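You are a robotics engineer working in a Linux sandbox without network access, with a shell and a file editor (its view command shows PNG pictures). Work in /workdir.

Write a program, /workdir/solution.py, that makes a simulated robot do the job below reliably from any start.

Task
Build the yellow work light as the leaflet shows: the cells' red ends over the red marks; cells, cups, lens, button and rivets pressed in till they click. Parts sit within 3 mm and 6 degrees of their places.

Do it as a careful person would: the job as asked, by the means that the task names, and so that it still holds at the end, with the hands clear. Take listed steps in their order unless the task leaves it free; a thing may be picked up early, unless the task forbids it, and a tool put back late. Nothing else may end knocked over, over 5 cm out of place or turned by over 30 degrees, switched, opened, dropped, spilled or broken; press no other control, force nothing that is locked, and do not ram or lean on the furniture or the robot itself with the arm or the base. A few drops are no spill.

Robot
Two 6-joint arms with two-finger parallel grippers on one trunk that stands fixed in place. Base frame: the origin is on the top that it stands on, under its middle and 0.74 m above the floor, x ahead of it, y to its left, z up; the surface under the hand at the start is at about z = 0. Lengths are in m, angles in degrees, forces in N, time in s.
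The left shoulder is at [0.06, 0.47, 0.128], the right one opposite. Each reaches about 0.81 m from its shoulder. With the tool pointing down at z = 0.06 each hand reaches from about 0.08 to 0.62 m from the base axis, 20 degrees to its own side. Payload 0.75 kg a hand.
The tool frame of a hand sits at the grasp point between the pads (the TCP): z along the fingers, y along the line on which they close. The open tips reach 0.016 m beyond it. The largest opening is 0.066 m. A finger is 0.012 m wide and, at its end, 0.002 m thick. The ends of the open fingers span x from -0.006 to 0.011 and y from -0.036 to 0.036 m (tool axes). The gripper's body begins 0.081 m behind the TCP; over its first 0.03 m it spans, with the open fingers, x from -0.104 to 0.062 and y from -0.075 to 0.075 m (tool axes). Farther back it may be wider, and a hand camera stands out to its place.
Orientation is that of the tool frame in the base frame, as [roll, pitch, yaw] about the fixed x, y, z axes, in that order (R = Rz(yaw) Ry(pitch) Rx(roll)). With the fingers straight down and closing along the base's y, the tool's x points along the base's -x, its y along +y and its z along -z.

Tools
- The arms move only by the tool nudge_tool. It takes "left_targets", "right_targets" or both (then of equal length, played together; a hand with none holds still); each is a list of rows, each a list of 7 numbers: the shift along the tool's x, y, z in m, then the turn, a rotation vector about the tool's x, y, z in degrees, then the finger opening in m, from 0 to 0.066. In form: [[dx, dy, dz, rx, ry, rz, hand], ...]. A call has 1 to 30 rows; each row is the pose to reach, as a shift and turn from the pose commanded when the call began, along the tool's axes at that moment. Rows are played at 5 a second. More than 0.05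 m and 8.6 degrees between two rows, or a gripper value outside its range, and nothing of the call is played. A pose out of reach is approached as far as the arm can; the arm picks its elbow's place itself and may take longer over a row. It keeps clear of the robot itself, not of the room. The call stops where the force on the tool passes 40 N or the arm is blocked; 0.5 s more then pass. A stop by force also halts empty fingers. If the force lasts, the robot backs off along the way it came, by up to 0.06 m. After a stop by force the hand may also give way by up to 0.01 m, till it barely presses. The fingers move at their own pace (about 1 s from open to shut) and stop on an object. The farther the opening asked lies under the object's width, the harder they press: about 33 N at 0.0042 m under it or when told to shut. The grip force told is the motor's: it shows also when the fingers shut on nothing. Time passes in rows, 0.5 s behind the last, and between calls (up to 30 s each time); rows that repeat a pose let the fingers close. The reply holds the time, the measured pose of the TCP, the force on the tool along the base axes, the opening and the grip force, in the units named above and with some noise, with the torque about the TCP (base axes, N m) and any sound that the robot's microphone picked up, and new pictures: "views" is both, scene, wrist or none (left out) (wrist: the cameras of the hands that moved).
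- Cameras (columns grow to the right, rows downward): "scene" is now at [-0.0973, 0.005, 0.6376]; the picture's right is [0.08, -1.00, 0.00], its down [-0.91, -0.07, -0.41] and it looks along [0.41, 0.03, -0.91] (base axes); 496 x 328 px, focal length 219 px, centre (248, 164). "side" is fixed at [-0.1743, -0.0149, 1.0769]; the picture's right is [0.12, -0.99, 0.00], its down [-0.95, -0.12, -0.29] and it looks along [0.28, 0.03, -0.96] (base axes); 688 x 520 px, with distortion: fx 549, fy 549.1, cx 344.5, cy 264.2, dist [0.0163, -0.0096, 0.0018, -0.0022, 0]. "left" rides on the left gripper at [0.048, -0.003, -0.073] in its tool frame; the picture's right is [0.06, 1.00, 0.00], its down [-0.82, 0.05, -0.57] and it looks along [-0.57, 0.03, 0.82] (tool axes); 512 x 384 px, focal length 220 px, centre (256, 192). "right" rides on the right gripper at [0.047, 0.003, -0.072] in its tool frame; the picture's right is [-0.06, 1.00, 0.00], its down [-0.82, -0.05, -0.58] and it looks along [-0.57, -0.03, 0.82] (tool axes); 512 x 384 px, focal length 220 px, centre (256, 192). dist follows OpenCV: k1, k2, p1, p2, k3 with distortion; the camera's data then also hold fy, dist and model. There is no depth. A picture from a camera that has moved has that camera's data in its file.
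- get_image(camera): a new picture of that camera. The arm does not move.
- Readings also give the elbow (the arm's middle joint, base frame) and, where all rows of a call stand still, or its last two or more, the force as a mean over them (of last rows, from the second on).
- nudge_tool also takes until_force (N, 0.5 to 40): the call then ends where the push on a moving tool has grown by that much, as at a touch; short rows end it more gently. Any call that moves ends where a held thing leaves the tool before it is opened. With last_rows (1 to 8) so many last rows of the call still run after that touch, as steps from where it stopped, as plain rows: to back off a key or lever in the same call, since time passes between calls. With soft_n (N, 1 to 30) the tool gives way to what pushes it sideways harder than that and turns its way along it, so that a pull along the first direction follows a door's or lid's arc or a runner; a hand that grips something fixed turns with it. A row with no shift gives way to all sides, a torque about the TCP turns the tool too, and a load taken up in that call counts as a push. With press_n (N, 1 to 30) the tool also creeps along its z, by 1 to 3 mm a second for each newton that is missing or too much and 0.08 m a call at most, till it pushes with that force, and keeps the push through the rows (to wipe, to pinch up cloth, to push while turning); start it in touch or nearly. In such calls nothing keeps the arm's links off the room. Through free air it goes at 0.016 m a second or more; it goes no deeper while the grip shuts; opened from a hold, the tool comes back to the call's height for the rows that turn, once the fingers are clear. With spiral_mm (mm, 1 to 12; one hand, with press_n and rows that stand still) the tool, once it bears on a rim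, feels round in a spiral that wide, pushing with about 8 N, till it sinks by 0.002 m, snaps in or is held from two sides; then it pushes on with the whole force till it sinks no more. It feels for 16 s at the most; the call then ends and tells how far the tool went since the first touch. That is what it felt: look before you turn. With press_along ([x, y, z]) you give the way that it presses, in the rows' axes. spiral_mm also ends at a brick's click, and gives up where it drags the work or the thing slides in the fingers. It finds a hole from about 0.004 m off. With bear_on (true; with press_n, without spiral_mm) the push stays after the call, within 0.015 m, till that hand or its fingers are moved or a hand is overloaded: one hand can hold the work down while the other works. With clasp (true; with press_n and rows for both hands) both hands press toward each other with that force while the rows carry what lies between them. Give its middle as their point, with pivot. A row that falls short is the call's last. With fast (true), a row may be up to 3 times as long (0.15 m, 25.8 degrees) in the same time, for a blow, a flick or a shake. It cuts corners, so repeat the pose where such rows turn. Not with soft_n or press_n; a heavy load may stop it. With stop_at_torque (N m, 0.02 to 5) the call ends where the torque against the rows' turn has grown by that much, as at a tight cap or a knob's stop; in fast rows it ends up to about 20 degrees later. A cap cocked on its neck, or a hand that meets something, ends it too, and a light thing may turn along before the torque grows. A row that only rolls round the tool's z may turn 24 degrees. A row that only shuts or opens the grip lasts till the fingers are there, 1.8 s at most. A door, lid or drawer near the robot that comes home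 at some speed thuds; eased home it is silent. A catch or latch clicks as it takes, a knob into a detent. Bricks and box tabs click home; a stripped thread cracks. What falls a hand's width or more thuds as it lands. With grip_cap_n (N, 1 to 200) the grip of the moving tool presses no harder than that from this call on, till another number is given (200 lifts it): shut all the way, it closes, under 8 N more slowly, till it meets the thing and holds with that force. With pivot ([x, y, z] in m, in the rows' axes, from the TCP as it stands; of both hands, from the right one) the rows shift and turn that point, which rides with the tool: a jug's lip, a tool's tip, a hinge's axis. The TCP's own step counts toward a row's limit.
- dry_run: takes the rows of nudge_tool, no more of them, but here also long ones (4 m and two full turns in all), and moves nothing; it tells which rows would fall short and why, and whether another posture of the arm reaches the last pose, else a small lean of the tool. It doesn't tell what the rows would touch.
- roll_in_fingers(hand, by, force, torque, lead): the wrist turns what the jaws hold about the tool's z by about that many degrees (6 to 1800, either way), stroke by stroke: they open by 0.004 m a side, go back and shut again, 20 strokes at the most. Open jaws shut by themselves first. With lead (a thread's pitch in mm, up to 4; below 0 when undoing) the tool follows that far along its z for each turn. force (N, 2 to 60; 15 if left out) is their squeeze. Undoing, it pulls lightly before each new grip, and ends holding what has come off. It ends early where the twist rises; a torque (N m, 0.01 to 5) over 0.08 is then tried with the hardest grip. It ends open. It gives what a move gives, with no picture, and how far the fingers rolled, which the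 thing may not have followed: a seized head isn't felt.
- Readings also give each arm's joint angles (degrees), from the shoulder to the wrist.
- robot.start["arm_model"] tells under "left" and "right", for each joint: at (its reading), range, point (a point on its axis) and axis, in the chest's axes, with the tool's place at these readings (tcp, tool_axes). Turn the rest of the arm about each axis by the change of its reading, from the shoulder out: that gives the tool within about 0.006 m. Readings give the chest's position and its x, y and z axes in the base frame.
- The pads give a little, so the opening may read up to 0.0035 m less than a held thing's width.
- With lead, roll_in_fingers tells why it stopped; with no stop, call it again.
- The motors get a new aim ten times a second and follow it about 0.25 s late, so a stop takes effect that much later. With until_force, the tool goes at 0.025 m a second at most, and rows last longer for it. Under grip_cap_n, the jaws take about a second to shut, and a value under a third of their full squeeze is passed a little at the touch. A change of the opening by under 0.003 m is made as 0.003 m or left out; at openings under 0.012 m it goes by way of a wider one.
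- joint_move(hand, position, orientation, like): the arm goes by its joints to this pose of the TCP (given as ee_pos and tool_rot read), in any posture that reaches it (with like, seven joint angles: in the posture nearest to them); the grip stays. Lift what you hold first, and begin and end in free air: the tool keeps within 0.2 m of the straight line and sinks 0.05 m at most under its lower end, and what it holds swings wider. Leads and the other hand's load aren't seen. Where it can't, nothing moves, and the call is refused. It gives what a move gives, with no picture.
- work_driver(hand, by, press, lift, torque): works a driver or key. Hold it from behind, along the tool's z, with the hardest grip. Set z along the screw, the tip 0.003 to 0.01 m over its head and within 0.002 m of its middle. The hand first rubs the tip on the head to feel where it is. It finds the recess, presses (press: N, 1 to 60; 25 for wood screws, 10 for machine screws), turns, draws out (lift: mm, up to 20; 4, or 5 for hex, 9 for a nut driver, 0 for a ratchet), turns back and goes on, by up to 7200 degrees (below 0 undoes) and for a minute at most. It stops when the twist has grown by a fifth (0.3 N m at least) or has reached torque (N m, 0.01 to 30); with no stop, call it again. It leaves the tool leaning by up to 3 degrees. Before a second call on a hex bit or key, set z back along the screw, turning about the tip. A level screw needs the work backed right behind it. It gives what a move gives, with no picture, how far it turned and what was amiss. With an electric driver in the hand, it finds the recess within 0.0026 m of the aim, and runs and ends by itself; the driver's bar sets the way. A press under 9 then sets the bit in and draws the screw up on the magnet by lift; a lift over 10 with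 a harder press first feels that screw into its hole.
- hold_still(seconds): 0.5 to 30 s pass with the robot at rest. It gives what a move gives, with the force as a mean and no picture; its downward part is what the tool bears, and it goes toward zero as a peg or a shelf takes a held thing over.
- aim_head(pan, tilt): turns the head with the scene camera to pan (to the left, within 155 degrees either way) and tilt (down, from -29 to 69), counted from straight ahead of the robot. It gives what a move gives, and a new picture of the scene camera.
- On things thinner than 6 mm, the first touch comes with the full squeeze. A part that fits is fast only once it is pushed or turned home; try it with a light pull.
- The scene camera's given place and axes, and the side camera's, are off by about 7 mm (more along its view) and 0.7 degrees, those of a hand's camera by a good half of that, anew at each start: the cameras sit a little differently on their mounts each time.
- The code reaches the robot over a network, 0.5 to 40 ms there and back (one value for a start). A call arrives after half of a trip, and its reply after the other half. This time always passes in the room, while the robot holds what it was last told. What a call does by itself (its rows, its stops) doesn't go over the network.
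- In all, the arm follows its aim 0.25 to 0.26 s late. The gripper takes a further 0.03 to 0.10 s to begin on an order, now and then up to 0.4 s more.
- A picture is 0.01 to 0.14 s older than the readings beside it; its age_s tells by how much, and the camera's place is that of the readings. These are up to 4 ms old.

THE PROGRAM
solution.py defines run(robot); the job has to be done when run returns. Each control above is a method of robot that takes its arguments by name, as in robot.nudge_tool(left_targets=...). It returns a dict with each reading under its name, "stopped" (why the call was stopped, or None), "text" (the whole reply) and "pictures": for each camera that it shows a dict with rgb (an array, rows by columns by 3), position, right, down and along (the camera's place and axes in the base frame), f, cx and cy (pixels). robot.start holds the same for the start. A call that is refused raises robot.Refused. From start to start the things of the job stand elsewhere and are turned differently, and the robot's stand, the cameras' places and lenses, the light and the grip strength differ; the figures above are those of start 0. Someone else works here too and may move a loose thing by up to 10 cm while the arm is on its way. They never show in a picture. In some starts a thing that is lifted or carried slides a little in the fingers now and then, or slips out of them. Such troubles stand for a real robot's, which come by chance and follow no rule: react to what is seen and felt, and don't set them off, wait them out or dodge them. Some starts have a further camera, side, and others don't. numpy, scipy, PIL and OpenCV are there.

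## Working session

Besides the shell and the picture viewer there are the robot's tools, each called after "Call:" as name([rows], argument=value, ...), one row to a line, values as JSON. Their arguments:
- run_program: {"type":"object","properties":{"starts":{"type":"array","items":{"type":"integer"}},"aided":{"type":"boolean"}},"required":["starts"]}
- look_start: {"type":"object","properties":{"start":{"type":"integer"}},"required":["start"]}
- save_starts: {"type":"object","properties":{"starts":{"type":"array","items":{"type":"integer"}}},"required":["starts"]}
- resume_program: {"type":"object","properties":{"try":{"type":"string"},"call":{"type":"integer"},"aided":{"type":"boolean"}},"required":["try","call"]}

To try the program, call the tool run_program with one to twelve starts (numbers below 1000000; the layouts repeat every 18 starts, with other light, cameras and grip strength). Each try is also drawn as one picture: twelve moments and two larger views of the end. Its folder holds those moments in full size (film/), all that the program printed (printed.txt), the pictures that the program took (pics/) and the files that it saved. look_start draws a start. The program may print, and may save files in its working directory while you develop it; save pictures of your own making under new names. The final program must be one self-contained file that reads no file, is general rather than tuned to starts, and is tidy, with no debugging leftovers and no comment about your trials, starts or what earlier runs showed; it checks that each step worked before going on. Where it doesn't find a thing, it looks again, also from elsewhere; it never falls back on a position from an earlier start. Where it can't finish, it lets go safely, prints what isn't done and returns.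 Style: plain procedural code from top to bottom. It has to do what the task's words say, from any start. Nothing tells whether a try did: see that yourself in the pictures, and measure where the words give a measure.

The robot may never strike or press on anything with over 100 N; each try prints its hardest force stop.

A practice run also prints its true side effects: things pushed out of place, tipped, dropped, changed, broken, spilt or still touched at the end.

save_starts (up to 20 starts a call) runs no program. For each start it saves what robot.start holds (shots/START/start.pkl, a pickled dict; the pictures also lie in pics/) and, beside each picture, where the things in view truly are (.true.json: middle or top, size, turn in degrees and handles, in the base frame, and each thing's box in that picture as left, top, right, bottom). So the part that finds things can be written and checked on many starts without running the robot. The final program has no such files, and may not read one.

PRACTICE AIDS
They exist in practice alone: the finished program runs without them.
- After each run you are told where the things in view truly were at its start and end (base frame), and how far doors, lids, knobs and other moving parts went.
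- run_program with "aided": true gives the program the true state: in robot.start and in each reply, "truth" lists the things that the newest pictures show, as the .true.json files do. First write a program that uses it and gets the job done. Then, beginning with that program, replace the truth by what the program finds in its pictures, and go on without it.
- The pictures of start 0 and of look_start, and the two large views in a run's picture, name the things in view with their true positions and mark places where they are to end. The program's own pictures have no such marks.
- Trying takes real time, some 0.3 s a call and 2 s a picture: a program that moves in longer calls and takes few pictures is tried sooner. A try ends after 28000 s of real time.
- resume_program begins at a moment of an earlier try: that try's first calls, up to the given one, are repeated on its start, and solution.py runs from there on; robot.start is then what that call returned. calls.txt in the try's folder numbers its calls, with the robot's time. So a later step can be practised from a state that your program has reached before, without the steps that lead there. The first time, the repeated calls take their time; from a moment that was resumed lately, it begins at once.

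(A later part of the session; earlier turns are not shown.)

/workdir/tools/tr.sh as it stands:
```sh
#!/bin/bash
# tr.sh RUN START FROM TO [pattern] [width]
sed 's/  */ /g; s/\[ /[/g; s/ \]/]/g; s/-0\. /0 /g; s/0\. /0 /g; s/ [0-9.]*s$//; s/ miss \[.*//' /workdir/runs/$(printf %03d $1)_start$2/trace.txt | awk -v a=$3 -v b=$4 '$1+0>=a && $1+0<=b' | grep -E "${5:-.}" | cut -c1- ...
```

Call:
run_program(starts=[119,120,121,122,123,124,125,126,127,128,129,130], aided=true)

```text
start 119: the program ran to its end; ended at 1255 s after 738 calls; force stops 0; side effects: none; picture: runs/029_start119/film.png
truly, at the start (base frame, m): work light back middle [0.338, -0.051, 0.022], turned -85.0 degrees; switch board middle [0.461, 0.311, 0.012], turned 123.0 degrees; lamp strip middle [0.186, -0.275, 0.006], turned 172.0 degrees; work light front middle [0.289, -0.452, 0.017], turned -143.0 degrees; lithium cell middle [0.401, 0.082, 0.009], turned 92.0 degrees; lithium cell middle [0.094, 0.266, 0.009], turned 34.0 degrees; beam cup middle [0.232, -0.004, 0.008], turned 4.0 degrees; beam cup middle [0.177, -0.031, 0.008], turned -150.0 degrees; beam cup middle [0.53, -0.405, 0.008], turned 71.0 degrees; beam cup middle [0.248, -0.151, 0.008], turned -26.0 degrees; bar lens middle [0.472, 0.067, 0.006], turned -87.0 degrees; rubber button middle [0.272, -0.036, 0.009], turned -96.0 degrees; push rivet middle [0.467, -0.093, 0.006], turned 72.0 degrees; push rivet middle [0.126, 0.033, 0.006], turned -105.0 degrees; push rivet middle [0.21, 0.102, 0.006], turned 142.0 degrees; parts stand middle [0.298, 0.21, 0.011], turned -90.0 degrees
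truly, at the end (base frame, m): work light back middle [0.233, 0.038, 0.022], turned -14.0 degrees; switch board middle [0.305, 0.02, 0.034], turned 166.0 degrees; lamp strip middle [0.217, 0.042, 0.025], turned -14.0 degrees; work light front middle [0.233, 0.038, 0.031], turned -14.0 degrees; lithium cell middle [0.247, 0.035, 0.014], turned -13.0 degrees; lithium cell middle [0.176, 0.052, 0.014], turned -14.0 degrees; beam cup middle [0.167, 0.054, 0.036], turned 94.0 degrees; beam cup middle [0.233, 0.038, 0.036], turned -119.0 degrees; beam cup middle [0.266, 0.03, 0.036], turned 72.0 degrees; beam cup middle [0.2, 0.046, 0.036], turned 65.0 degrees; bar lens middle [0.216, 0.042, 0.051], turned 166.0 degrees; rubber button middle [0.305, 0.02, 0.049], turned -35.0 degrees; push rivet middle [0.331, 0.033, 0.046], turned -29.0 degrees; push rivet middle [0.135, 0.042, 0.046], turned 150.0 degrees; push rivet middle [0.144, 0.079, 0.046], turned 102.0 degrees; push rivet middle [0.322, -0.004, 0.046], turned 47.0 degrees
The work light is built.
702  1255 END cpu 47

start 120: the program ran to its end; ended at 1273 s after 716 calls; force stops 0; side effects: none; picture: runs/029_start120/film.png
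truly, at the start (base frame, m): work light back middle [0.353, 0.195, 0.022], turned -97.0 degrees; switch board middle [0.423, 0.002, 0.012], turned -27.0 degrees; lamp strip middle [0.335, -0.019, 0.006], turned 86.0 degrees; work light front middle [0.43, -0.2, 0.017], turned -171.0 degrees; lithium cell middle [0.229, 0.545, 0.009], turned 157.0 degrees; lithium cell middle [0.475, 0.285, 0.009], turned 57.0 degrees; beam cup middle [0.176, 0.039, 0.008], turned -48.0 degrees; beam cup middle [0.449, 0.198, 0.008], turned 109.0 degrees; beam cup middle [0.485, -0.035, 0.008], turned 90.0 degrees; beam cup middle [0.257, -0.26, 0.008], turned -178.0 degrees; bar lens middle [0.272, 0.209, 0.006], turned 95.0 degrees; rubber button middle [0.368, 0.495, 0.009], turned 47.0 degrees; push rivet middle [0.424, 0.36, 0.006], turned -151.0 degrees; push rivet middle [0.504, 0.162, 0.006], turned 66.0 degrees; push rivet middle [0.24, 0.064, 0.006], turned 141.0 degrees; push rivet middle [0.465, 0.069, 0.006], turned 106.0 degrees
truly, at the end (base frame, m): work light back middle [0.243, -0.037, 0.022], turned 15.0 degrees; switch board middle [0.315, -0.018, 0.034], turned 15.0 degrees; lamp strip middle [0.227, -0.042, 0.025], turned 15.0 degrees; work light front middle [0.244, -0.037, 0.031], turned 15.0 degrees; lithium cell middle [0.186, -0.052, 0.013], turned 15.0 degrees; lithium cell middle [0.257, -0.033, 0.013], turned 15.0 degrees; beam cup middle [0.21, -0.046, 0.036], turned -121.0 degrees; beam cup middle [0.243, -0.037, 0.036], turned 126.0 degrees; beam cup middle [0.276, -0.028, 0.036], turned 76.0 degrees; beam cup middle [0.178, -0.055, 0.036], turned -27.0 degrees; bar lens middle [0.227, -0.041, 0.051], turned 15.0 degrees; rubber button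 middle [0.315, -0.018, 0.049], turned 63.0 degrees; push rivet middle [0.155, -0.08, 0.046], turned -168.0 degrees; push rivet middle [0.341, -0.03, 0.046], turned 45.0 degrees; push rivet middle [0.145, -0.043, 0.046], turned -166.0 degrees; push rivet middle [0.331, 0.006, 0.046], turned 30.0 degrees
Trying again: the switch has moved
The work light is built.
696  1273 END cpu 76

start 121: the program ran to its end; ended at 1232 s after 833 calls; force stops 0; side effects: none; picture: runs/029_start121/film.png
truly, at the start (base frame, m): work light back middle [0.142, 0.129, 0.022], turned -106.0 degrees; switch board middle [-0.018, 0.191, 0.012], turned 32.0 degrees; lamp strip middle [0.186, -0.163, 0.006], turned -61.0 degrees; work light front middle [0.391, -0.254, 0.017], turned 40.0 degrees; lithium cell middle [0.36, 0.271, 0.009], turned 28.0 degrees; lithium cell middle [0.242, 0.332, 0.014], turned 149.0 degrees; beam cup middle [0.209, -0.393, 0.008], turned 160.0 degrees; beam cup middle [0.252, 0.166, 0.008], turned -151.0 degrees; beam cup middle [0.356, -0.072, 0.008], turned -80.0 degrees; beam cup middle [0.014, -0.088, 0.008], turned 72.0 degrees; bar lens middle [0.335, 0.037, 0.006], turned -155.0 degrees; rubber button middle [-0.018, 0.282, 0.009], turned 97.0 degrees; push rivet middle [0.47, 0.395, 0.006], turned -113.0 degrees; push rivet middle [0.422, 0.229, 0.006], turned 23.0 degrees; push rivet middle [0.345, 0.113, 0.006], turned -61.0 degrees; push rivet middle [0.33, 0.201, 0.006], turned 93.0 degrees
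truly, at the end (base frame, m): work light back middle [0.243, 0.033, 0.022], turned -14.0 degrees; switch board middle [0.315, 0.016, 0.034], turned 166.0 degrees; lamp strip middle [0.226, 0.037, 0.025], turned -13.0 degrees; work light front middle [0.243, 0.033, 0.031], turned -14.0 degrees; lithium cell middle [0.256, 0.03, 0.014], turned -13.0 degrees; lithium cell middle [0.185, 0.047, 0.013], turned -13.0 degrees; beam cup middle [0.177, 0.049, 0.036], turned -64.0 degrees; beam cup middle [0.21, 0.041, 0.036], turned 91.0 degrees; beam cup middle [0.276, 0.025, 0.036], turned -140.0 degrees; beam cup middle [0.243, 0.033, 0.036], turned -76.0 degrees; bar lens middle [0.226, 0.037, 0.051], turned -14.0 degrees; rubber button middle [0.315, 0.016, 0.049], turned -173.0 degrees; push rivet middle [0.154, 0.074, 0.046], turned 124.0 degrees; push rivet middle [0.332, -0.008, 0.046], turned -148.0 degrees; push rivet middle [0.341, 0.029, 0.046], turned 102.0 degrees; push rivet middle [0.145, 0.037, 0.046], turned 115.0 degrees
Trying again: stopped in row 3 (left hand): the held thing left the tool; the commanded pose is now the measured one
Trying again: stopped in row 1 (left hand): the held thing left the tool; the commanded pose is now the measured one
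The work light is built.
695  1232 END cpu 47

start 122: the program ran to its end; ended at 1200 s after 676 calls; force stops 0; side effects: none; picture: runs/029_start122/film.png
truly, at the start (base frame, m): work light back middle [0.18, 0.036, 0.022], turned 156.0 degrees; switch board middle [0.434, -0.072, 0.012], turned -84.0 degrees; lamp strip middle [0.067, -0.089, 0.006], turned -175.0 degrees; work light front middle [0.434, -0.365, 0.017], turned -1.0 degrees; lithium cell middle [0.218, 0.43, 0.009], turned -155.0 degrees; lithium cell middle [0.059, 0.191, 0.009], turned -63.0 degrees; beam cup middle [0.269, -0.31, 0.008], turned 106.0 degrees; beam cup middle [0.188, -0.111, 0.008], turned -28.0 degrees; beam cup middle [0.267, -0.228, 0.008], turned 152.0 degrees; beam cup middle [0.214, -0.351, 0.008], turned 17.0 degrees; bar lens middle [0.329, -0.146, 0.006], turned 179.0 degrees; rubber button middle [0.276, 0.157, 0.009], turned -123.0 degrees; push rivet middle [0.323, 0.136, 0.006], turned 13.0 degrees; push rivet middle [0.191, 0.224, 0.012], turned -94.0 degrees; push rivet middle [0.417, 0.05, 0.006], turned 28.0 degrees; push rivet middle [0.396, 0.265, 0.006], turned 124.0 degrees
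truly, at the end (base frame, m): work light back middle [0.237, 0.032, 0.022], turned 166.0 degrees; switch board middle [0.165, 0.051, 0.034], turned -15.0 degrees; lamp strip middle [0.254, 0.028, 0.025], turned 165.0 degrees; work light front middle [0.237, 0.032, 0.031], turned 166.0 degrees; lithium cell middle [0.294, 0.018, 0.013], turned 166.0 degrees; lithium cell middle [0.223, 0.036, 0.013], turned 166.0 degrees; beam cup middle [0.27, 0.023, 0.036], turned 62.0 degrees; beam cup middle [0.204, 0.04, 0.036], turned 61.0 degrees; beam cup middle [0.237, 0.032, 0.036], turned -117.0 degrees; beam cup middle [0.303, 0.015, 0.036], turned -44.0 degrees; bar lens middle [0.254, 0.028, 0.051], turned 166.0 degrees; rubber button middle [0.165, 0.051, 0.049], turned 102.0 degrees; push rivet middle [0.149, 0.075, 0.046], turned 74.0 degrees; push rivet middle [0.335, 0.027, 0.046], turned 71.0 degrees; push rivet middle [0.139, 0.038, 0.046], turned 138.0 degrees; push rivet middle [0.325, -0.01, 0.046], turned -44.0 degrees
Trying again: stopped in row 3 (left hand): the held thing left the tool; the commanded pose is now the measured one
The work light is built.
651  1200 END cpu 70

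start 123: the program ran to its end; ended at 1279 s after 760 calls; force stops 0; side effects: none; picture: runs/029_start123/film.png
truly, at the start (base frame, m): work light back middle [0.272, 0.02, 0.022], turned 82.0 degrees; switch board middle [0.081, 0.051, 0.012], turned -157.0 degrees; lamp strip middle [0.111, -0.244, 0.006], turned 138.0 degrees; work light front middle [0.362, -0.214, 0.017], turned -77.0 degrees; lithium cell middle [0.32, 0.201, 0.009], turned -19.0 degrees; lithium cell middle [-0.034, 0.164, 0.009], turned 52.0 degrees; beam cup middle [0.15, -0.077, 0.008], turned 159.0 degrees; beam cup middle [0.275, -0.136, 0.008], turned -131.0 degrees; beam cup middle [0.146, -0.367, 0.008], turned 102.0 degrees; beam cup middle [0.408, -0.38, 0.008], turned 102.0 degrees; bar lens middle [0.372, -0.006, 0.006], turned -88.0 degrees; rubber button middle [0.329, 0.327, 0.009], turned -36.0 degrees; push rivet middle [0.38, 0.2, 0.006], turned 120.0 degrees; push rivet middle [0.175, 0.36, 0.006], turned -81.0 degrees; push rivet middle [0.189, 0.42, 0.006], turned 29.0 degrees; push rivet middle [0.161, 0.044, 0.006], turned 69.0 degrees
truly, at the end (base frame, m): work light back middle [0.233, 0.029, 0.022], turned 151.0 degrees; switch board middle [0.168, 0.064, 0.034], turned -29.0 degrees; lamp strip middle [0.248, 0.02, 0.025], turned 151.0 degrees; work light front middle [0.233, 0.028, 0.031], turned 151.0 degrees; lithium cell middle [0.221, 0.035, 0.014], turned 151.0 degrees; lithium cell middle [0.285, 0.0, 0.013], turned 151.0 degrees; beam cup middle [0.203, 0.044, 0.036], turned -126.0 degrees; beam cup middle [0.233, 0.028, 0.036], turned -25.0 degrees; beam cup middle [0.293, -0.005, 0.036], turned 28.0 degrees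; beam cup middle [0.263, 0.012, 0.036], turned 73.0 degrees; bar lens middle [0.248, 0.02, 0.051], turned 151.0 degrees; rubber button middle [0.168, 0.064, 0.049], turned 144.0 degrees; push rivet middle [0.158, 0.091, 0.046], turned 120.0 degrees; push rivet middle [0.308, -0.034, 0.046], turned 77.0 degrees; push rivet middle [0.327, -0.001, 0.046], turned 32.0 degrees; push rivet middle [0.14, 0.058, 0.046], turned 107.0 degrees
Trying again: the back has moved
Trying again: the rivet cannot be gripped
The work light is built.
680  1278 END cpu 118

start 124: the program ran to its end; ended at 1164 s after 660 calls; force stops 0; side effects: none; picture: runs/029_start124/film.png
truly, at the start (base frame, m): work light back middle [0.286, 0.068, 0.022], turned 158.0 degrees; switch board middle [0.407, 0.203, 0.012], turned 20.0 degrees; lamp strip middle [0.132, -0.101, 0.006], turned 92.0 degrees; work light front middle [0.404, -0.327, 0.017], turned 76.0 degrees; lithium cell middle [0.228, 0.215, 0.015], turned 78.0 degrees; lithium cell middle [0.36, 0.424, 0.009], turned 177.0 degrees; beam cup middle [0.212, -0.035, 0.008], turned 56.0 degrees; beam cup middle [0.355, -0.477, 0.008], turned -22.0 degrees; beam cup middle [0.311, -0.119, 0.008], turned -45.0 degrees; beam cup middle [0.228, -0.249, 0.008], turned -176.0 degrees; bar lens middle [0.447, 0.001, 0.006], turned 78.0 degrees; rubber button middle [0.087, 0.235, 0.009], turned 151.0 degrees; push rivet middle [0.317, 0.258, 0.006], turned 37.0 degrees; push rivet middle [0.396, 0.316, 0.006], turned -19.0 degrees; push rivet middle [0.311, -0.037, 0.006], turned -123.0 degrees; push rivet middle [0.282, 0.375, 0.006], turned 71.0 degrees
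truly, at the end (base frame, m): work light back middle [0.236, 0.029, 0.022], turned -13.0 degrees; switch board middle [0.307, 0.013, 0.034], turned -14.0 degrees; lamp strip middle [0.219, 0.033, 0.025], turned -13.0 degrees; work light front middle [0.236, 0.029, 0.031], turned -13.0 degrees; lithium cell middle [0.178, 0.043, 0.014], turned -13.0 degrees; lithium cell middle [0.249, 0.026, 0.013], turned -13.0 degrees; beam cup middle [0.269, 0.022, 0.036], turned 119.0 degrees; beam cup middle [0.203, 0.037, 0.036], turned 82.0 degrees; beam cup middle [0.236, 0.03, 0.036], turned -89.0 degrees; beam cup middle [0.17, 0.045, 0.036], turned -69.0 degrees; bar lens middle [0.219, 0.033, 0.051], turned 167.0 degrees; rubber button middle [0.307, 0.013, 0.049], turned -133.0 degrees; push rivet middle [0.325, -0.011, 0.046], turned 34.0 degrees; push rivet middle [0.334, 0.026, 0.046], turned 84.0 degrees; push rivet middle [0.138, 0.033, 0.046], turned 119.0 degrees; push rivet middle [0.147, 0.07, 0.046], turned 106.0 degrees
The work light is built.
660  1164 END cpu 39

start 125: the program ran to its end; ended at 1195 s after 705 calls; force stops 0; side effects: none; picture: runs/029_start125/film.png
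truly, at the start (base frame, m): work light back middle [0.279, -0.048, 0.022], turned 85.0 degrees; switch board middle [0.361, 0.227, 0.012], turned 62.0 degrees; lamp strip middle [0.114, -0.25, 0.006], turned 2.0 degrees; work light front middle [0.421, -0.332, 0.017], turned 3.0 degrees; lithium cell middle [0.071, 0.325, 0.009], turned 39.0 degrees; lithium cell middle [0.491, 0.301, 0.009], turned -162.0 degrees; beam cup middle [0.366, -0.23, 0.008], turned -142.0 degrees; beam cup middle [0.253, 0.111, 0.008], turned 29.0 degrees; beam cup middle [0.365, -0.019, 0.008], turned -176.0 degrees; beam cup middle [0.298, -0.204, 0.008], turned 1.0 degrees; bar lens middle [0.423, 0.105, 0.006], turned -68.0 degrees; rubber button middle [0.494, 0.252, 0.009], turned -136.0 degrees; push rivet middle [0.346, 0.101, 0.006], turned 20.0 degrees; push rivet middle [0.334, 0.324, 0.006], turned 91.0 degrees; push rivet middle [0.144, 0.077, 0.006], turned 43.0 degrees; push rivet middle [0.129, 0.178, 0.006], turned 125.0 degrees
truly, at the end (base frame, m): work light back middle [0.215, -0.023, 0.022], turned -150.0 degrees; switch board middle [0.15, -0.059, 0.034], turned 30.0 degrees; lamp strip middle [0.23, -0.014, 0.025], turned -150.0 degrees; work light front middle [0.215, -0.022, 0.031], turned -150.0 degrees; lithium cell middle [0.266, 0.007, 0.013], turned -150.0 degrees; lithium cell middle [0.202, -0.03, 0.013], turned -150.0 degrees; beam cup middle [0.244, -0.006, 0.036], turned -141.0 degrees; beam cup middle [0.215, -0.022, 0.036], turned -30.0 degrees; beam cup middle [0.185, -0.039, 0.036], turned -26.0 degrees; beam cup middle [0.274, 0.011, 0.036], turned -13.0 degrees; bar lens middle [0.23, -0.014, 0.051], turned -150.0 degrees; rubber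 button middle [0.15, -0.059, 0.049], turned -60.0 degrees; push rivet middle [0.141, -0.087, 0.046], turned -135.0 degrees; push rivet middle [0.289, 0.041, 0.046], turned 27.0 degrees; push rivet middle [0.122, -0.054, 0.046], turned 57.0 degrees; push rivet middle [0.307, 0.008, 0.046], turned -25.0 degrees
Trying again: the lens has moved
The work light is built.
675  1195 END cpu 39

start 126: the program ran to its end; ended at 1139 s after 709 calls; force stops 0; side effects: none; picture: runs/029_start126/film.png
truly, at the start (base frame, m): work light back middle [0.325, -0.036, 0.022], turned -90.0 degrees; switch board middle [0.17, 0.152, 0.012], turned -168.0 degrees; lamp strip middle [0.297, -0.383, 0.006], turned 84.0 degrees; work light front middle [0.378, -0.296, 0.017], turned -93.0 degrees; lithium cell middle [0.161, 0.041, 0.009], turned -40.0 degrees; lithium cell middle [0.086, 0.139, 0.009], turned 151.0 degrees; beam cup middle [0.428, -0.112, 0.008], turned -114.0 degrees; beam cup middle [0.475, -0.358, 0.008], turned -175.0 degrees; beam cup middle [0.193, -0.353, 0.008], turned 179.0 degrees; beam cup middle [0.051, -0.259, 0.008], turned -10.0 degrees; bar lens middle [0.432, 0.115, 0.006], turned 61.0 degrees; rubber button middle [0.384, 0.225, 0.009], turned 130.0 degrees; push rivet middle [0.086, 0.344, 0.006], turned 54.0 degrees; push rivet middle [0.336, 0.332, 0.006], turned -4.0 degrees; push rivet middle [0.316, 0.141, 0.006], turned -115.0 degrees; push rivet middle [0.328, 0.151, 0.006], turned 24.0 degrees
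truly, at the end (base frame, m): work light back middle [0.248, -0.04, 0.022], turned 13.0 degrees; switch board middle [0.32, -0.023, 0.034], turned -168.0 degrees; lamp strip middle [0.232, -0.043, 0.025], turned 13.0 degrees; work light front middle [0.249, -0.04, 0.031], turned 13.0 degrees; lithium cell middle [0.262, -0.036, 0.014], turned 13.0 degrees; lithium cell middle [0.191, -0.053, 0.013], turned 13.0 degrees; beam cup middle [0.281, -0.031, 0.036], turned -161.0 degrees; beam cup middle [0.248, -0.039, 0.036], turned -163.0 degrees; beam cup middle [0.182, -0.055, 0.036], turned -27.0 degrees; beam cup middle [0.215, -0.047, 0.036], turned 63.0 degrees; bar lens middle [0.232, -0.044, 0.051], turned -167.0 degrees; rubber button middle [0.32, -0.023, 0.049], turned -173.0 degrees; push rivet middle [0.159, -0.08, 0.046], turned -107.0 degrees; push rivet middle [0.15, -0.043, 0.046], turned -122.0 degrees; push rivet middle [0.346, -0.036, 0.046], turned -76.0 degrees; push rivet middle [0.337, 0.001, 0.046], turned 73.0 degrees
The work light is built.
633  1139 END cpu 74

start 127: the program ran to its end; ended at 1025 s after 621 calls; force stops 0; side effects: none; picture: runs/029_start127/film.png
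truly, at the start (base frame, m): work light back middle [0.362, -0.215, 0.022], turned -103.0 degrees; switch board middle [0.493, -0.003, 0.012], turned -18.0 degrees; lamp strip middle [0.363, -0.432, 0.006], turned 1.0 degrees; work light front middle [0.48, -0.214, 0.017], turned -91.0 degrees; lithium cell middle [0.312, 0.254, 0.009], turned 157.0 degrees; lithium cell middle [0.552, 0.255, 0.009], turned 30.0 degrees; beam cup middle [0.187, -0.103, 0.008], turned -22.0 degrees; beam cup middle [0.384, -0.052, 0.008], turned -5.0 degrees; beam cup middle [0.219, -0.388, 0.008], turned 120.0 degrees; beam cup middle [0.118, -0.204, 0.008], turned -44.0 degrees; bar lens middle [0.493, 0.143, 0.006], turned -94.0 degrees; rubber button middle [0.468, -0.062, 0.009], turned 13.0 degrees; push rivet middle [0.246, 0.22, 0.006], turned -169.0 degrees; push rivet middle [0.257, 0.148, 0.012], turned 16.0 degrees; push rivet middle [0.368, 0.059, 0.006], turned -150.0 degrees; push rivet middle [0.423, 0.247, 0.006], turned -113.0 degrees
truly, at the end (base frame, m): work light back middle [0.172, 0.057, 0.022], turned -90.0 degrees; switch board middle [0.171, -0.017, 0.034], turned -90.0 degrees; lamp strip middle [0.172, 0.074, 0.025], turned -90.0 degrees; work light front middle [0.171, 0.057, 0.031], turned -90.0 degrees; lithium cell middle [0.172, 0.116, 0.013], turned -90.0 degrees; lithium cell middle [0.172, 0.043, 0.014], turned -90.0 degrees; beam cup middle [0.172, 0.057, 0.036], turned -23.0 degrees; beam cup middle [0.171, 0.023, 0.036], turned -127.0 degrees; beam cup middle [0.172, 0.125, 0.036], turned 178.0 degrees; beam cup middle [0.172, 0.091, 0.036], turned -44.0 degrees; bar lens middle [0.172, 0.074, 0.051], turned -91.0 degrees; rubber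 button middle [0.171, -0.017, 0.049], turned 27.0 degrees; push rivet middle [0.153, 0.153, 0.046], turned 89.0 degrees; push rivet middle [0.191, 0.153, 0.046], turned 30.0 degrees; push rivet middle [0.19, -0.039, 0.046], turned 14.0 degrees; push rivet middle [0.152, -0.039, 0.046], turned 48.0 degrees
The work light is built.
567  1025 END cpu 36

start 128: the program ran to its end; ended at 1107 s after 675 calls; force stops 0; side effects: none; picture: runs/029_start128/film.png
truly, at the start (base frame, m): work light back middle [0.316, 0.074, 0.022], turned 87.0 degrees; switch board middle [0.394, 0.318, 0.012], turned -108.0 degrees; lamp strip middle [0.189, -0.087, 0.006], turned -92.0 degrees; work light front middle [0.507, -0.198, 0.017], turned 32.0 degrees; lithium cell middle [0.176, 0.31, 0.009], turned -67.0 degrees; lithium cell middle [0.327, 0.242, 0.009], turned -50.0 degrees; beam cup middle [0.166, 0.043, 0.008], turned -5.0 degrees; beam cup middle [0.243, 0.16, 0.008], turned 149.0 degrees; beam cup middle [0.409, -0.005, 0.008], turned 141.0 degrees; beam cup middle [0.304, -0.132, 0.008], turned 138.0 degrees; bar lens middle [0.472, 0.166, 0.006], turned -82.0 degrees; rubber button middle [0.383, 0.151, 0.009], turned 132.0 degrees; push rivet middle [0.482, 0.426, 0.006], turned 137.0 degrees; push rivet middle [0.456, 0.31, 0.006], turned 67.0 degrees; push rivet middle [0.387, 0.429, 0.006], turned 43.0 degrees; push rivet middle [0.398, 0.372, 0.006], turned 24.0 degrees
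truly, at the end (base frame, m): work light back middle [0.247, 0.037, 0.022], turned -14.0 degrees; switch board middle [0.319, 0.02, 0.034], turned -14.0 degrees; lamp strip middle [0.231, 0.042, 0.025], turned -14.0 degrees; work light front middle [0.247, 0.037, 0.031], turned -14.0 degrees; lithium cell middle [0.19, 0.052, 0.013], turned -14.0 degrees; lithium cell middle [0.261, 0.034, 0.013], turned -14.0 degrees; beam cup middle [0.181, 0.054, 0.036], turned -124.0 degrees; beam cup middle [0.214, 0.046, 0.036], turned 5.0 degrees; beam cup middle [0.28, 0.03, 0.036], turned -172.0 degrees; beam cup middle [0.247, 0.038, 0.036], turned 89.0 degrees; bar lens middle [0.23, 0.042, 0.051], turned 165.0 degrees; rubber button middle [0.319, 0.02, 0.049], turned 162.0 degrees; push rivet middle [0.336, -0.004, 0.046], turned 61.0 degrees; push rivet middle [0.345, 0.032, 0.046], turned 42.0 degrees; push rivet middle [0.149, 0.042, 0.046], turned 121.0 degrees; push rivet middle [0.159, 0.079, 0.046], turned 110.0 degrees
Trying again: the cup has moved
The work light is built.
643  1107 END cpu 38

start 129: the program ran to its end; ended at 1235 s after 683 calls; force stops 0; side effects: none; picture: runs/029_start129/film.png
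truly, at the start (base frame, m): work light back middle [0.244, 0.138, 0.022], turned 4.0 degrees; switch board middle [0.471, 0.184, 0.012], turned 139.0 degrees; lamp strip middle [0.132, -0.164, 0.006], turned 141.0 degrees; work light front middle [0.372, -0.312, 0.017], turned -95.0 degrees; lithium cell middle [0.36, 0.509, 0.009], turned 9.0 degrees; lithium cell middle [0.293, 0.389, 0.012], turned 163.0 degrees; beam cup middle [0.394, 0.007, 0.008], turned 61.0 degrees; beam cup middle [0.398, 0.099, 0.008], turned 42.0 degrees; beam cup middle [0.282, -0.092, 0.008], turned -140.0 degrees; beam cup middle [0.317, -0.019, 0.008], turned -71.0 degrees; bar lens middle [0.472, -0.084, 0.006], turned -104.0 degrees; rubber button middle [0.255, 0.023, 0.009], turned 75.0 degrees; push rivet middle [0.295, 0.046, 0.006], turned -160.0 degrees; push rivet middle [0.476, 0.233, 0.006], turned 58.0 degrees; push rivet middle [0.486, 0.091, 0.006], turned -10.0 degrees; push rivet middle [0.336, 0.231, 0.006], turned 41.0 degrees
truly, at the end (base frame, m): work light back middle [0.246, 0.135, 0.022], turned 5.0 degrees; switch board middle [0.32, 0.142, 0.034], turned -175.0 degrees; lamp strip middle [0.229, 0.134, 0.025], turned 5.0 degrees; work light front middle [0.247, 0.135, 0.031], turned 5.0 degrees; lithium cell middle [0.26, 0.137, 0.013], turned 5.0 degrees; lithium cell middle [0.187, 0.13, 0.013], turned 5.0 degrees; beam cup middle [0.28, 0.138, 0.036], turned 6.0 degrees; beam cup middle [0.212, 0.133, 0.036], turned -73.0 degrees; beam cup middle [0.178, 0.13, 0.036], turned 80.0 degrees; beam cup middle [0.246, 0.136, 0.036], turned -36.0 degrees; bar lens middle [0.23, 0.134, 0.051], turned 5.0 degrees; rubber button middle [0.32, 0.142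, 0.049], turned 140.0 degrees; push rivet middle [0.343, 0.125, 0.046], turned -95.0 degrees; push rivet middle [0.149, 0.146, 0.046], turned -141.0 degrees; push rivet middle [0.34, 0.163, 0.046], turned -88.0 degrees; push rivet middle [0.152, 0.108, 0.046], turned 169.0 degrees
Trying again: the cup has moved
The work light is built.
683  1235 END cpu 47

start 130: the program ran to its end; ended at 1141 s after 751 calls; force stops 0; side effects: none; picture: runs/029_start130/film.png
truly, at the start (base frame, m): work light back middle [0.272, 0.086, 0.022], turned -89.0 degrees; switch board middle [0.201, 0.191, 0.012], turned 70.0 degrees; lamp strip middle [0.155, -0.246, 0.006], turned -163.0 degrees; work light front middle [0.39, -0.155, 0.017], turned 104.0 degrees; lithium cell middle [0.403, 0.228, 0.009], turned -175.0 degrees; lithium cell middle [0.396, 0.48, 0.009], turned -28.0 degrees; beam cup middle [0.355, 0.146, 0.008], turned -16.0 degrees; beam cup middle [0.301, -0.098, 0.008], turned -68.0 degrees; beam cup middle [0.116, 0.077, 0.008], turned 122.0 degrees; beam cup middle [0.305, -0.348, 0.008], turned -168.0 degrees; bar lens middle [0.409, 0.075, 0.006], turned -89.0 degrees; rubber button middle [0.216, 0.434, 0.009], turned -98.0 degrees; push rivet middle [0.198, 0.238, 0.006], turned 60.0 degrees; push rivet middle [0.428, 0.429, 0.006], turned -29.0 degrees; push rivet middle [0.2, 0.077, 0.006], turned -121.0 degrees; push rivet middle [0.102, 0.274, 0.006], turned -154.0 degrees
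truly, at the end (base frame, m): work light back middle [0.248, -0.029, 0.022], turned 14.0 degrees; switch board middle [0.32, -0.01, 0.034], turned -165.0 degrees; lamp strip middle [0.231, -0.033, 0.025], turned 14.0 degrees; work light front middle [0.248, -0.029, 0.031], turned 14.0 degrees; lithium cell middle [0.261, -0.025, 0.013], turned 14.0 degrees; lithium cell middle [0.191, -0.043, 0.013], turned 14.0 degrees; beam cup middle [0.248, -0.028, 0.036], turned 13.0 degrees; beam cup middle [0.281, -0.02, 0.036], turned -99.0 degrees; beam cup middle [0.215, -0.037, 0.036], turned 46.0 degrees; beam cup middle [0.182, -0.045, 0.036], turned -3.0 degrees; bar lens middle [0.232, -0.033, 0.051], turned 14.0 degrees; rubber button middle [0.32, -0.01, 0.049], turned -68.0 degrees; push rivet middle [0.15, -0.034, 0.046], turned 123.0 degrees; push rivet middle [0.346, -0.023, 0.046], turned 85.0 degrees; push rivet middle [0.336, 0.013, 0.046], turned 85.0 degrees; push rivet middle [0.16, -0.071, 0.046], turned -129.0 degrees
Trying again: the lens has moved
Trying again: the lens is not in the fingers
The work light is built.
627  1141 END cpu 42
```

```bash
cd /workdir; for s in $(seq 119 130); do echo "== $s"; grep -E "TROUBLE|RESULT|TEXT|SHORT|CRASH|False" runs/029_start$s/trace.txt | grep -v "heard: snap" | cut -c1-200; done
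```

```text
== 119
 27    64  site [238.  36. 165.] [(-6, 'rivet', False), (-3, 'cup', False), (22, 'rivet', False), (25, 'button', False), (38, 'cup', False)]
 29    71  site [238.  36. 165.] [(-3, 'cup', False), (0, 'rivet', True), (22, 'rivet', False), (25, 'button', False), (38, 'cup', False)]
 31    75  site [238.  36. 165.] [(-2, 'cup', True), (0, 'rivet', True), (22, 'rivet', False), (26, 'button', True), (38, 'cup', False)]
 33    79  site [238.  36. 165.] [(-2, 'cup', True), (0, 'rivet', True), (17, 'rivet', True), (26, 'button', True), (38, 'cup', False)]
254   468   hold False step [-0. -0. -0. -0. -0. -0.] open 27.9
282   514   hold False step [-0. -0. -0. -0. -0. -0.] open 28.9
541   975    TEXT the left tool went since the first touch: [-0.0004, 0.0036, -0.0076] | stopped in row 2 (left hand): it sank and bears again, or is held from two sides; the commanded pose is now the
578  1036   hold False step [-0. -0. -0. -0. -0. -0.] open 10.8
682  1221    TEXT the right tool went since the first touch: [0.0003, -0.0016, -0.0116] | stopped in row 2 (right hand): it sank and bears again, or is held from two sides; the commanded pose is now t
702  1255 RESULT The work light is built.
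== 120
 26    61  site [238. -36.  15.] [(-26, 'strip', False)]
167   315 TROUBLE Trying again: the switch has moved
278   502   hold False step [-0. -0. -0. -0. -0. -0.] open 28.4
487   881   hold False step [-0. -0. -0. -0. -0. -0.] open 10.9
696  1273 RESULT The work light is built.
== 121
 10    21    SHORT 1 0.6 ['stopped', 'text', 'time', "left joints allow a turn about the tool's z of", 'chest position', 'chest axes', 'head pan, tilt', 'truth', 'pictures'] ["left joints allow a turn
 27    63  site [238.  36. 165.] [(-30, 'lens', False)]
 42    92    TEXT stopped in row 3 (left hand): the held thing left the tool; the commanded pose is now the measured one
 42    92 TROUBLE Trying again: stopped in row 3 (left hand): the held thing left the tool; the commanded pose is now the measured one
 45    96  site [238.  36. 165.] [(-30, 'lens', False)]
 63   125    TEXT stopped in row 1 (left hand): the held thing left the tool; the commanded pose is now the measured one
 63   125 TROUBLE Trying again: stopped in row 1 (left hand): the held thing left the tool; the commanded pose is now the measured one
 66   129  site [238.  36. 165.] [(-30, 'lens', False)]
 70   136    SHORT 1 0.6 ['stopped', 'text', 'time', "left joints allow a turn about the tool's z of", 'chest position', 'chest axes', 'head pan, tilt', 'truth', 'pictures'] ["left joints allow a turn
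310   560   hold False step [-0. -0. -0. -0. -0. -0.] open 28.9
343   626   hold False step [-0. -0. -0. -0. -0. -0.] open 28.9
374   675   hold False step [-0. -0. -0. -0. -0. -0.] open 28.1
535   953    TEXT the left tool went since the first touch: [-0.0003, -0.0024, -0.0116] | stopped in row 2 (left hand): it sank and bears again, or is held from two sides; the commanded pose is now th
582  1036    SHORT 1 0.6 ['stopped', 'text', 'time', "left joints allow a turn about the tool's z of", 'chest position', 'chest axes', 'head pan, tilt', 'truth', 'pictures'] ["left joints allow a turn
587  1046    TEXT the left tool went since the first touch: [-0.0011, 0.0006, -0.0076] | stopped in row 2 (left hand): it sank and bears again, or is held from two sides; the commanded pose is now the
661  1176   hold False step [-0. -0. -0. -0. -0. -0.] open 10.9
670  1190   hold False step [-0. -0. -0. -0. -0. -0.] open 10.9
675  1201    TEXT the left tool went since the first touch: [-0.0006, 0.0009, -0.0087] | stopped in row 2 (left hand): it sank and bears again, or is held from two sides; the commanded pose is now the
695  1232 RESULT The work light is built.
== 122
182   357    TEXT stopped in row 3 (left hand): the held thing left the tool; the commanded pose is now the measured one
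182   357 TROUBLE Trying again: stopped in row 3 (left hand): the held thing left the tool; the commanded pose is now the measured one
266   502   hold False step [-0. -0. -0. -0. -0. -0.] open 28.8
295   547   hold False step [-0. -0. -0. -0. -0. -0.] open 27.9
323   592   hold False step [-0. -0. -0. -0. -0. -0.] open 27.9
440   792   hold False step [-0. -0. -0. -0. -0. -0.] open 10.8
524   970   hold False step [-0. -0. -0. -0. -0. -0.] open 10.8
630  1164    TEXT the left tool went since the first touch: [-0.0007, -0.0001, -0.0084] | stopped in row 2 (left hand): it sank and bears again, or is held from two sides; the commanded pose is now th
651  1200 RESULT The work light is built.
== 123
 26    63  site [226. -24.  30.] [(-28, 'cup', False), (15, 'lens', False)]
 29    71  site [226. -24.  30.] [(-27, 'cup', True), (15, 'lens', False)]
 31    76  site [226.  24. 150.] [(-16, 'rivet', False), (18, 'lens', True), (32, 'switch', False)]
 59   125 TROUBLE Trying again: the back has moved
277   518   hold False step [-0. -0. -0. -0. -0. -0.] open 29.0
330   599   hold False step [-0. -0. -0. -0. -0. -0.] open 28.6
455   812 TROUBLE Trying again: the rivet cannot be gripped
680  1278 RESULT The work light is built.
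== 124
 28    65  site [238.  36. 165.] [(6, 'rivet', False), (26, 'cup', False)]
237   443   hold False step [-0. -0. -0. -0. -0. -0.] open 28.8
266   493   hold False step [-0. -0. -0. -0. -0. -0.] open 28.2
296   539   hold False step [-0. -0. -0. -0. -0. -0.] open 27.9
496   886    TEXT the left tool went since the first touch: [-0.0006, -0.0008, -0.0105] | stopped in row 2 (left hand): it sank and bears again, or is held from two sides; the commanded pose is now th
547   970   hold False step [-0. -0. -0. -0. -0. -0.] open 10.9
660  1164 RESULT The work light is built.
== 125
 26    61  site [238. -36.  15.] [(16, 'cup', False)]
202   380    SHORT 1 0.6 ['stopped', 'text', 'time', "right joints allow a turn about the tool's z of", 'chest position', 'chest axes', 'head pan, tilt', 'truth', 'pictures'] ["right joints allow a tu
262   475   hold False step [-0. -0. -0. -0. -0. -0.] open 28.1
293   526   hold False step [-0. -0. -0. -0. -0. -0.] open 28.9
383   684 TROUBLE Trying again: the lens has moved
513   913    TEXT the left tool went since the first touch: [-0.001, 0.0002, -0.0111] | stopped in row 2 (left hand): it sank and bears again, or is held from two sides; the commanded pose is now the 
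675  1195 RESULT The work light is built.
== 126
 26    60  site [238. -36.  15.] [(40, 'cell', False)]
202   372   hold False step [-0. -0. -0. -0. -0. -0.] open 28.1
229   415   hold False step [-0. -0. -0. -0. -0. -0.] open 28.5
259   462   hold False step [-0. -0. -0. -0. -0. -0.] open 28.5
286   503   hold False step [-0. -0. -0. -0. -0. -0.] open 28.5
633  1139 RESULT The work light is built.
== 127
 26    63  site [166.  60.  90.] [(29, 'stand', False), (34, 'cup', False)]
 28    69  site [166.  60.  90.] [(28, 'stand', True), (34, 'cup', False)]
205   407   hold False step [-0. -0. -0. -0. -0. -0.] open 29.0
235   454   hold False step [-0. -0. -0. -0. -0. -0.] open 28.7
263   495   hold False step [-0. -0. -0. -0. -0. -0.] open 28.7
567  1025 RESULT The work light is built.
== 128
 26    61  site [238.  36. 165.] [(-25, 'cup', False), (35, 'strip', False)]
228   416   hold False step [-0. -0. -0. -0. -0. -0.] open 27.6
248   449 TROUBLE Trying again: the cup has moved
271   485   hold False step [-0. -0. -0. -0. -0. -0.] open 28.3
301   534   hold False step [-0. -0. -0. -0. -0. -0.] open 28.3
315   554   hold False step [-0. -0. -0. -0. -0. -0.] open 28.0
537   927   hold False step [-0. -0. -0. -0. -0. -0.] open 10.9
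545   938   hold False step [-0. -0. -0. -0. -0. -0.] open 10.9
643  1107 RESULT The work light is built.
== 129
 27    63  site [238. -36.  15.] [(-33, 'cup', False), (16, 'button', False), (18, 'cup', False), (28, 'cup', False), (32, 'rivet', False), (36, 'strip', False)]
177   362 TROUBLE Trying again: the cup has moved
234   464   hold False step [-0. -0. -0. -0. -0. -0.] open 29.0
296   569   hold False step [-0. -0. -0. -0. -0. -0.] open 27.9
683  1235 RESULT The work light is built.
== 130
 26    61  site [250.   0.   0.] [(28, 'front', False), (32, 'lens', False)]
 29    68  site [250. -24.  15.] [(25, 'front', True), (35, 'lens', False)]
237   448   hold False step [-0. -0. -0. -0. -0. -0.] open 28.9
264   490   hold False step [-0. -0. -0. -0. -0. -0.] open 28.5
291   534   hold False step [-0. -0. -0. -0. -0. -0.] open 28.9
342   621 TROUBLE Trying again: the lens has moved
355   647 TROUBLE Trying again: the lens is not in the fingers
627  1141 RESULT The work light is built.
```

```bash
cd /workdir; tools/tr.sh 029 121 27 100 "" 170; echo; tools/tr.sh 029 130 335 385 "" 170
```

```text
tools/tr.sh: line 3: printf: 029: invalid octal number
sed: can't read /workdir/runs/002_start121/trace.txt: No such file or directory
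tools/tr.sh: line 3: printf: 029: invalid octal number
sed: can't read /workdir/runs/002_start130/trace.txt: No such file or directory
```

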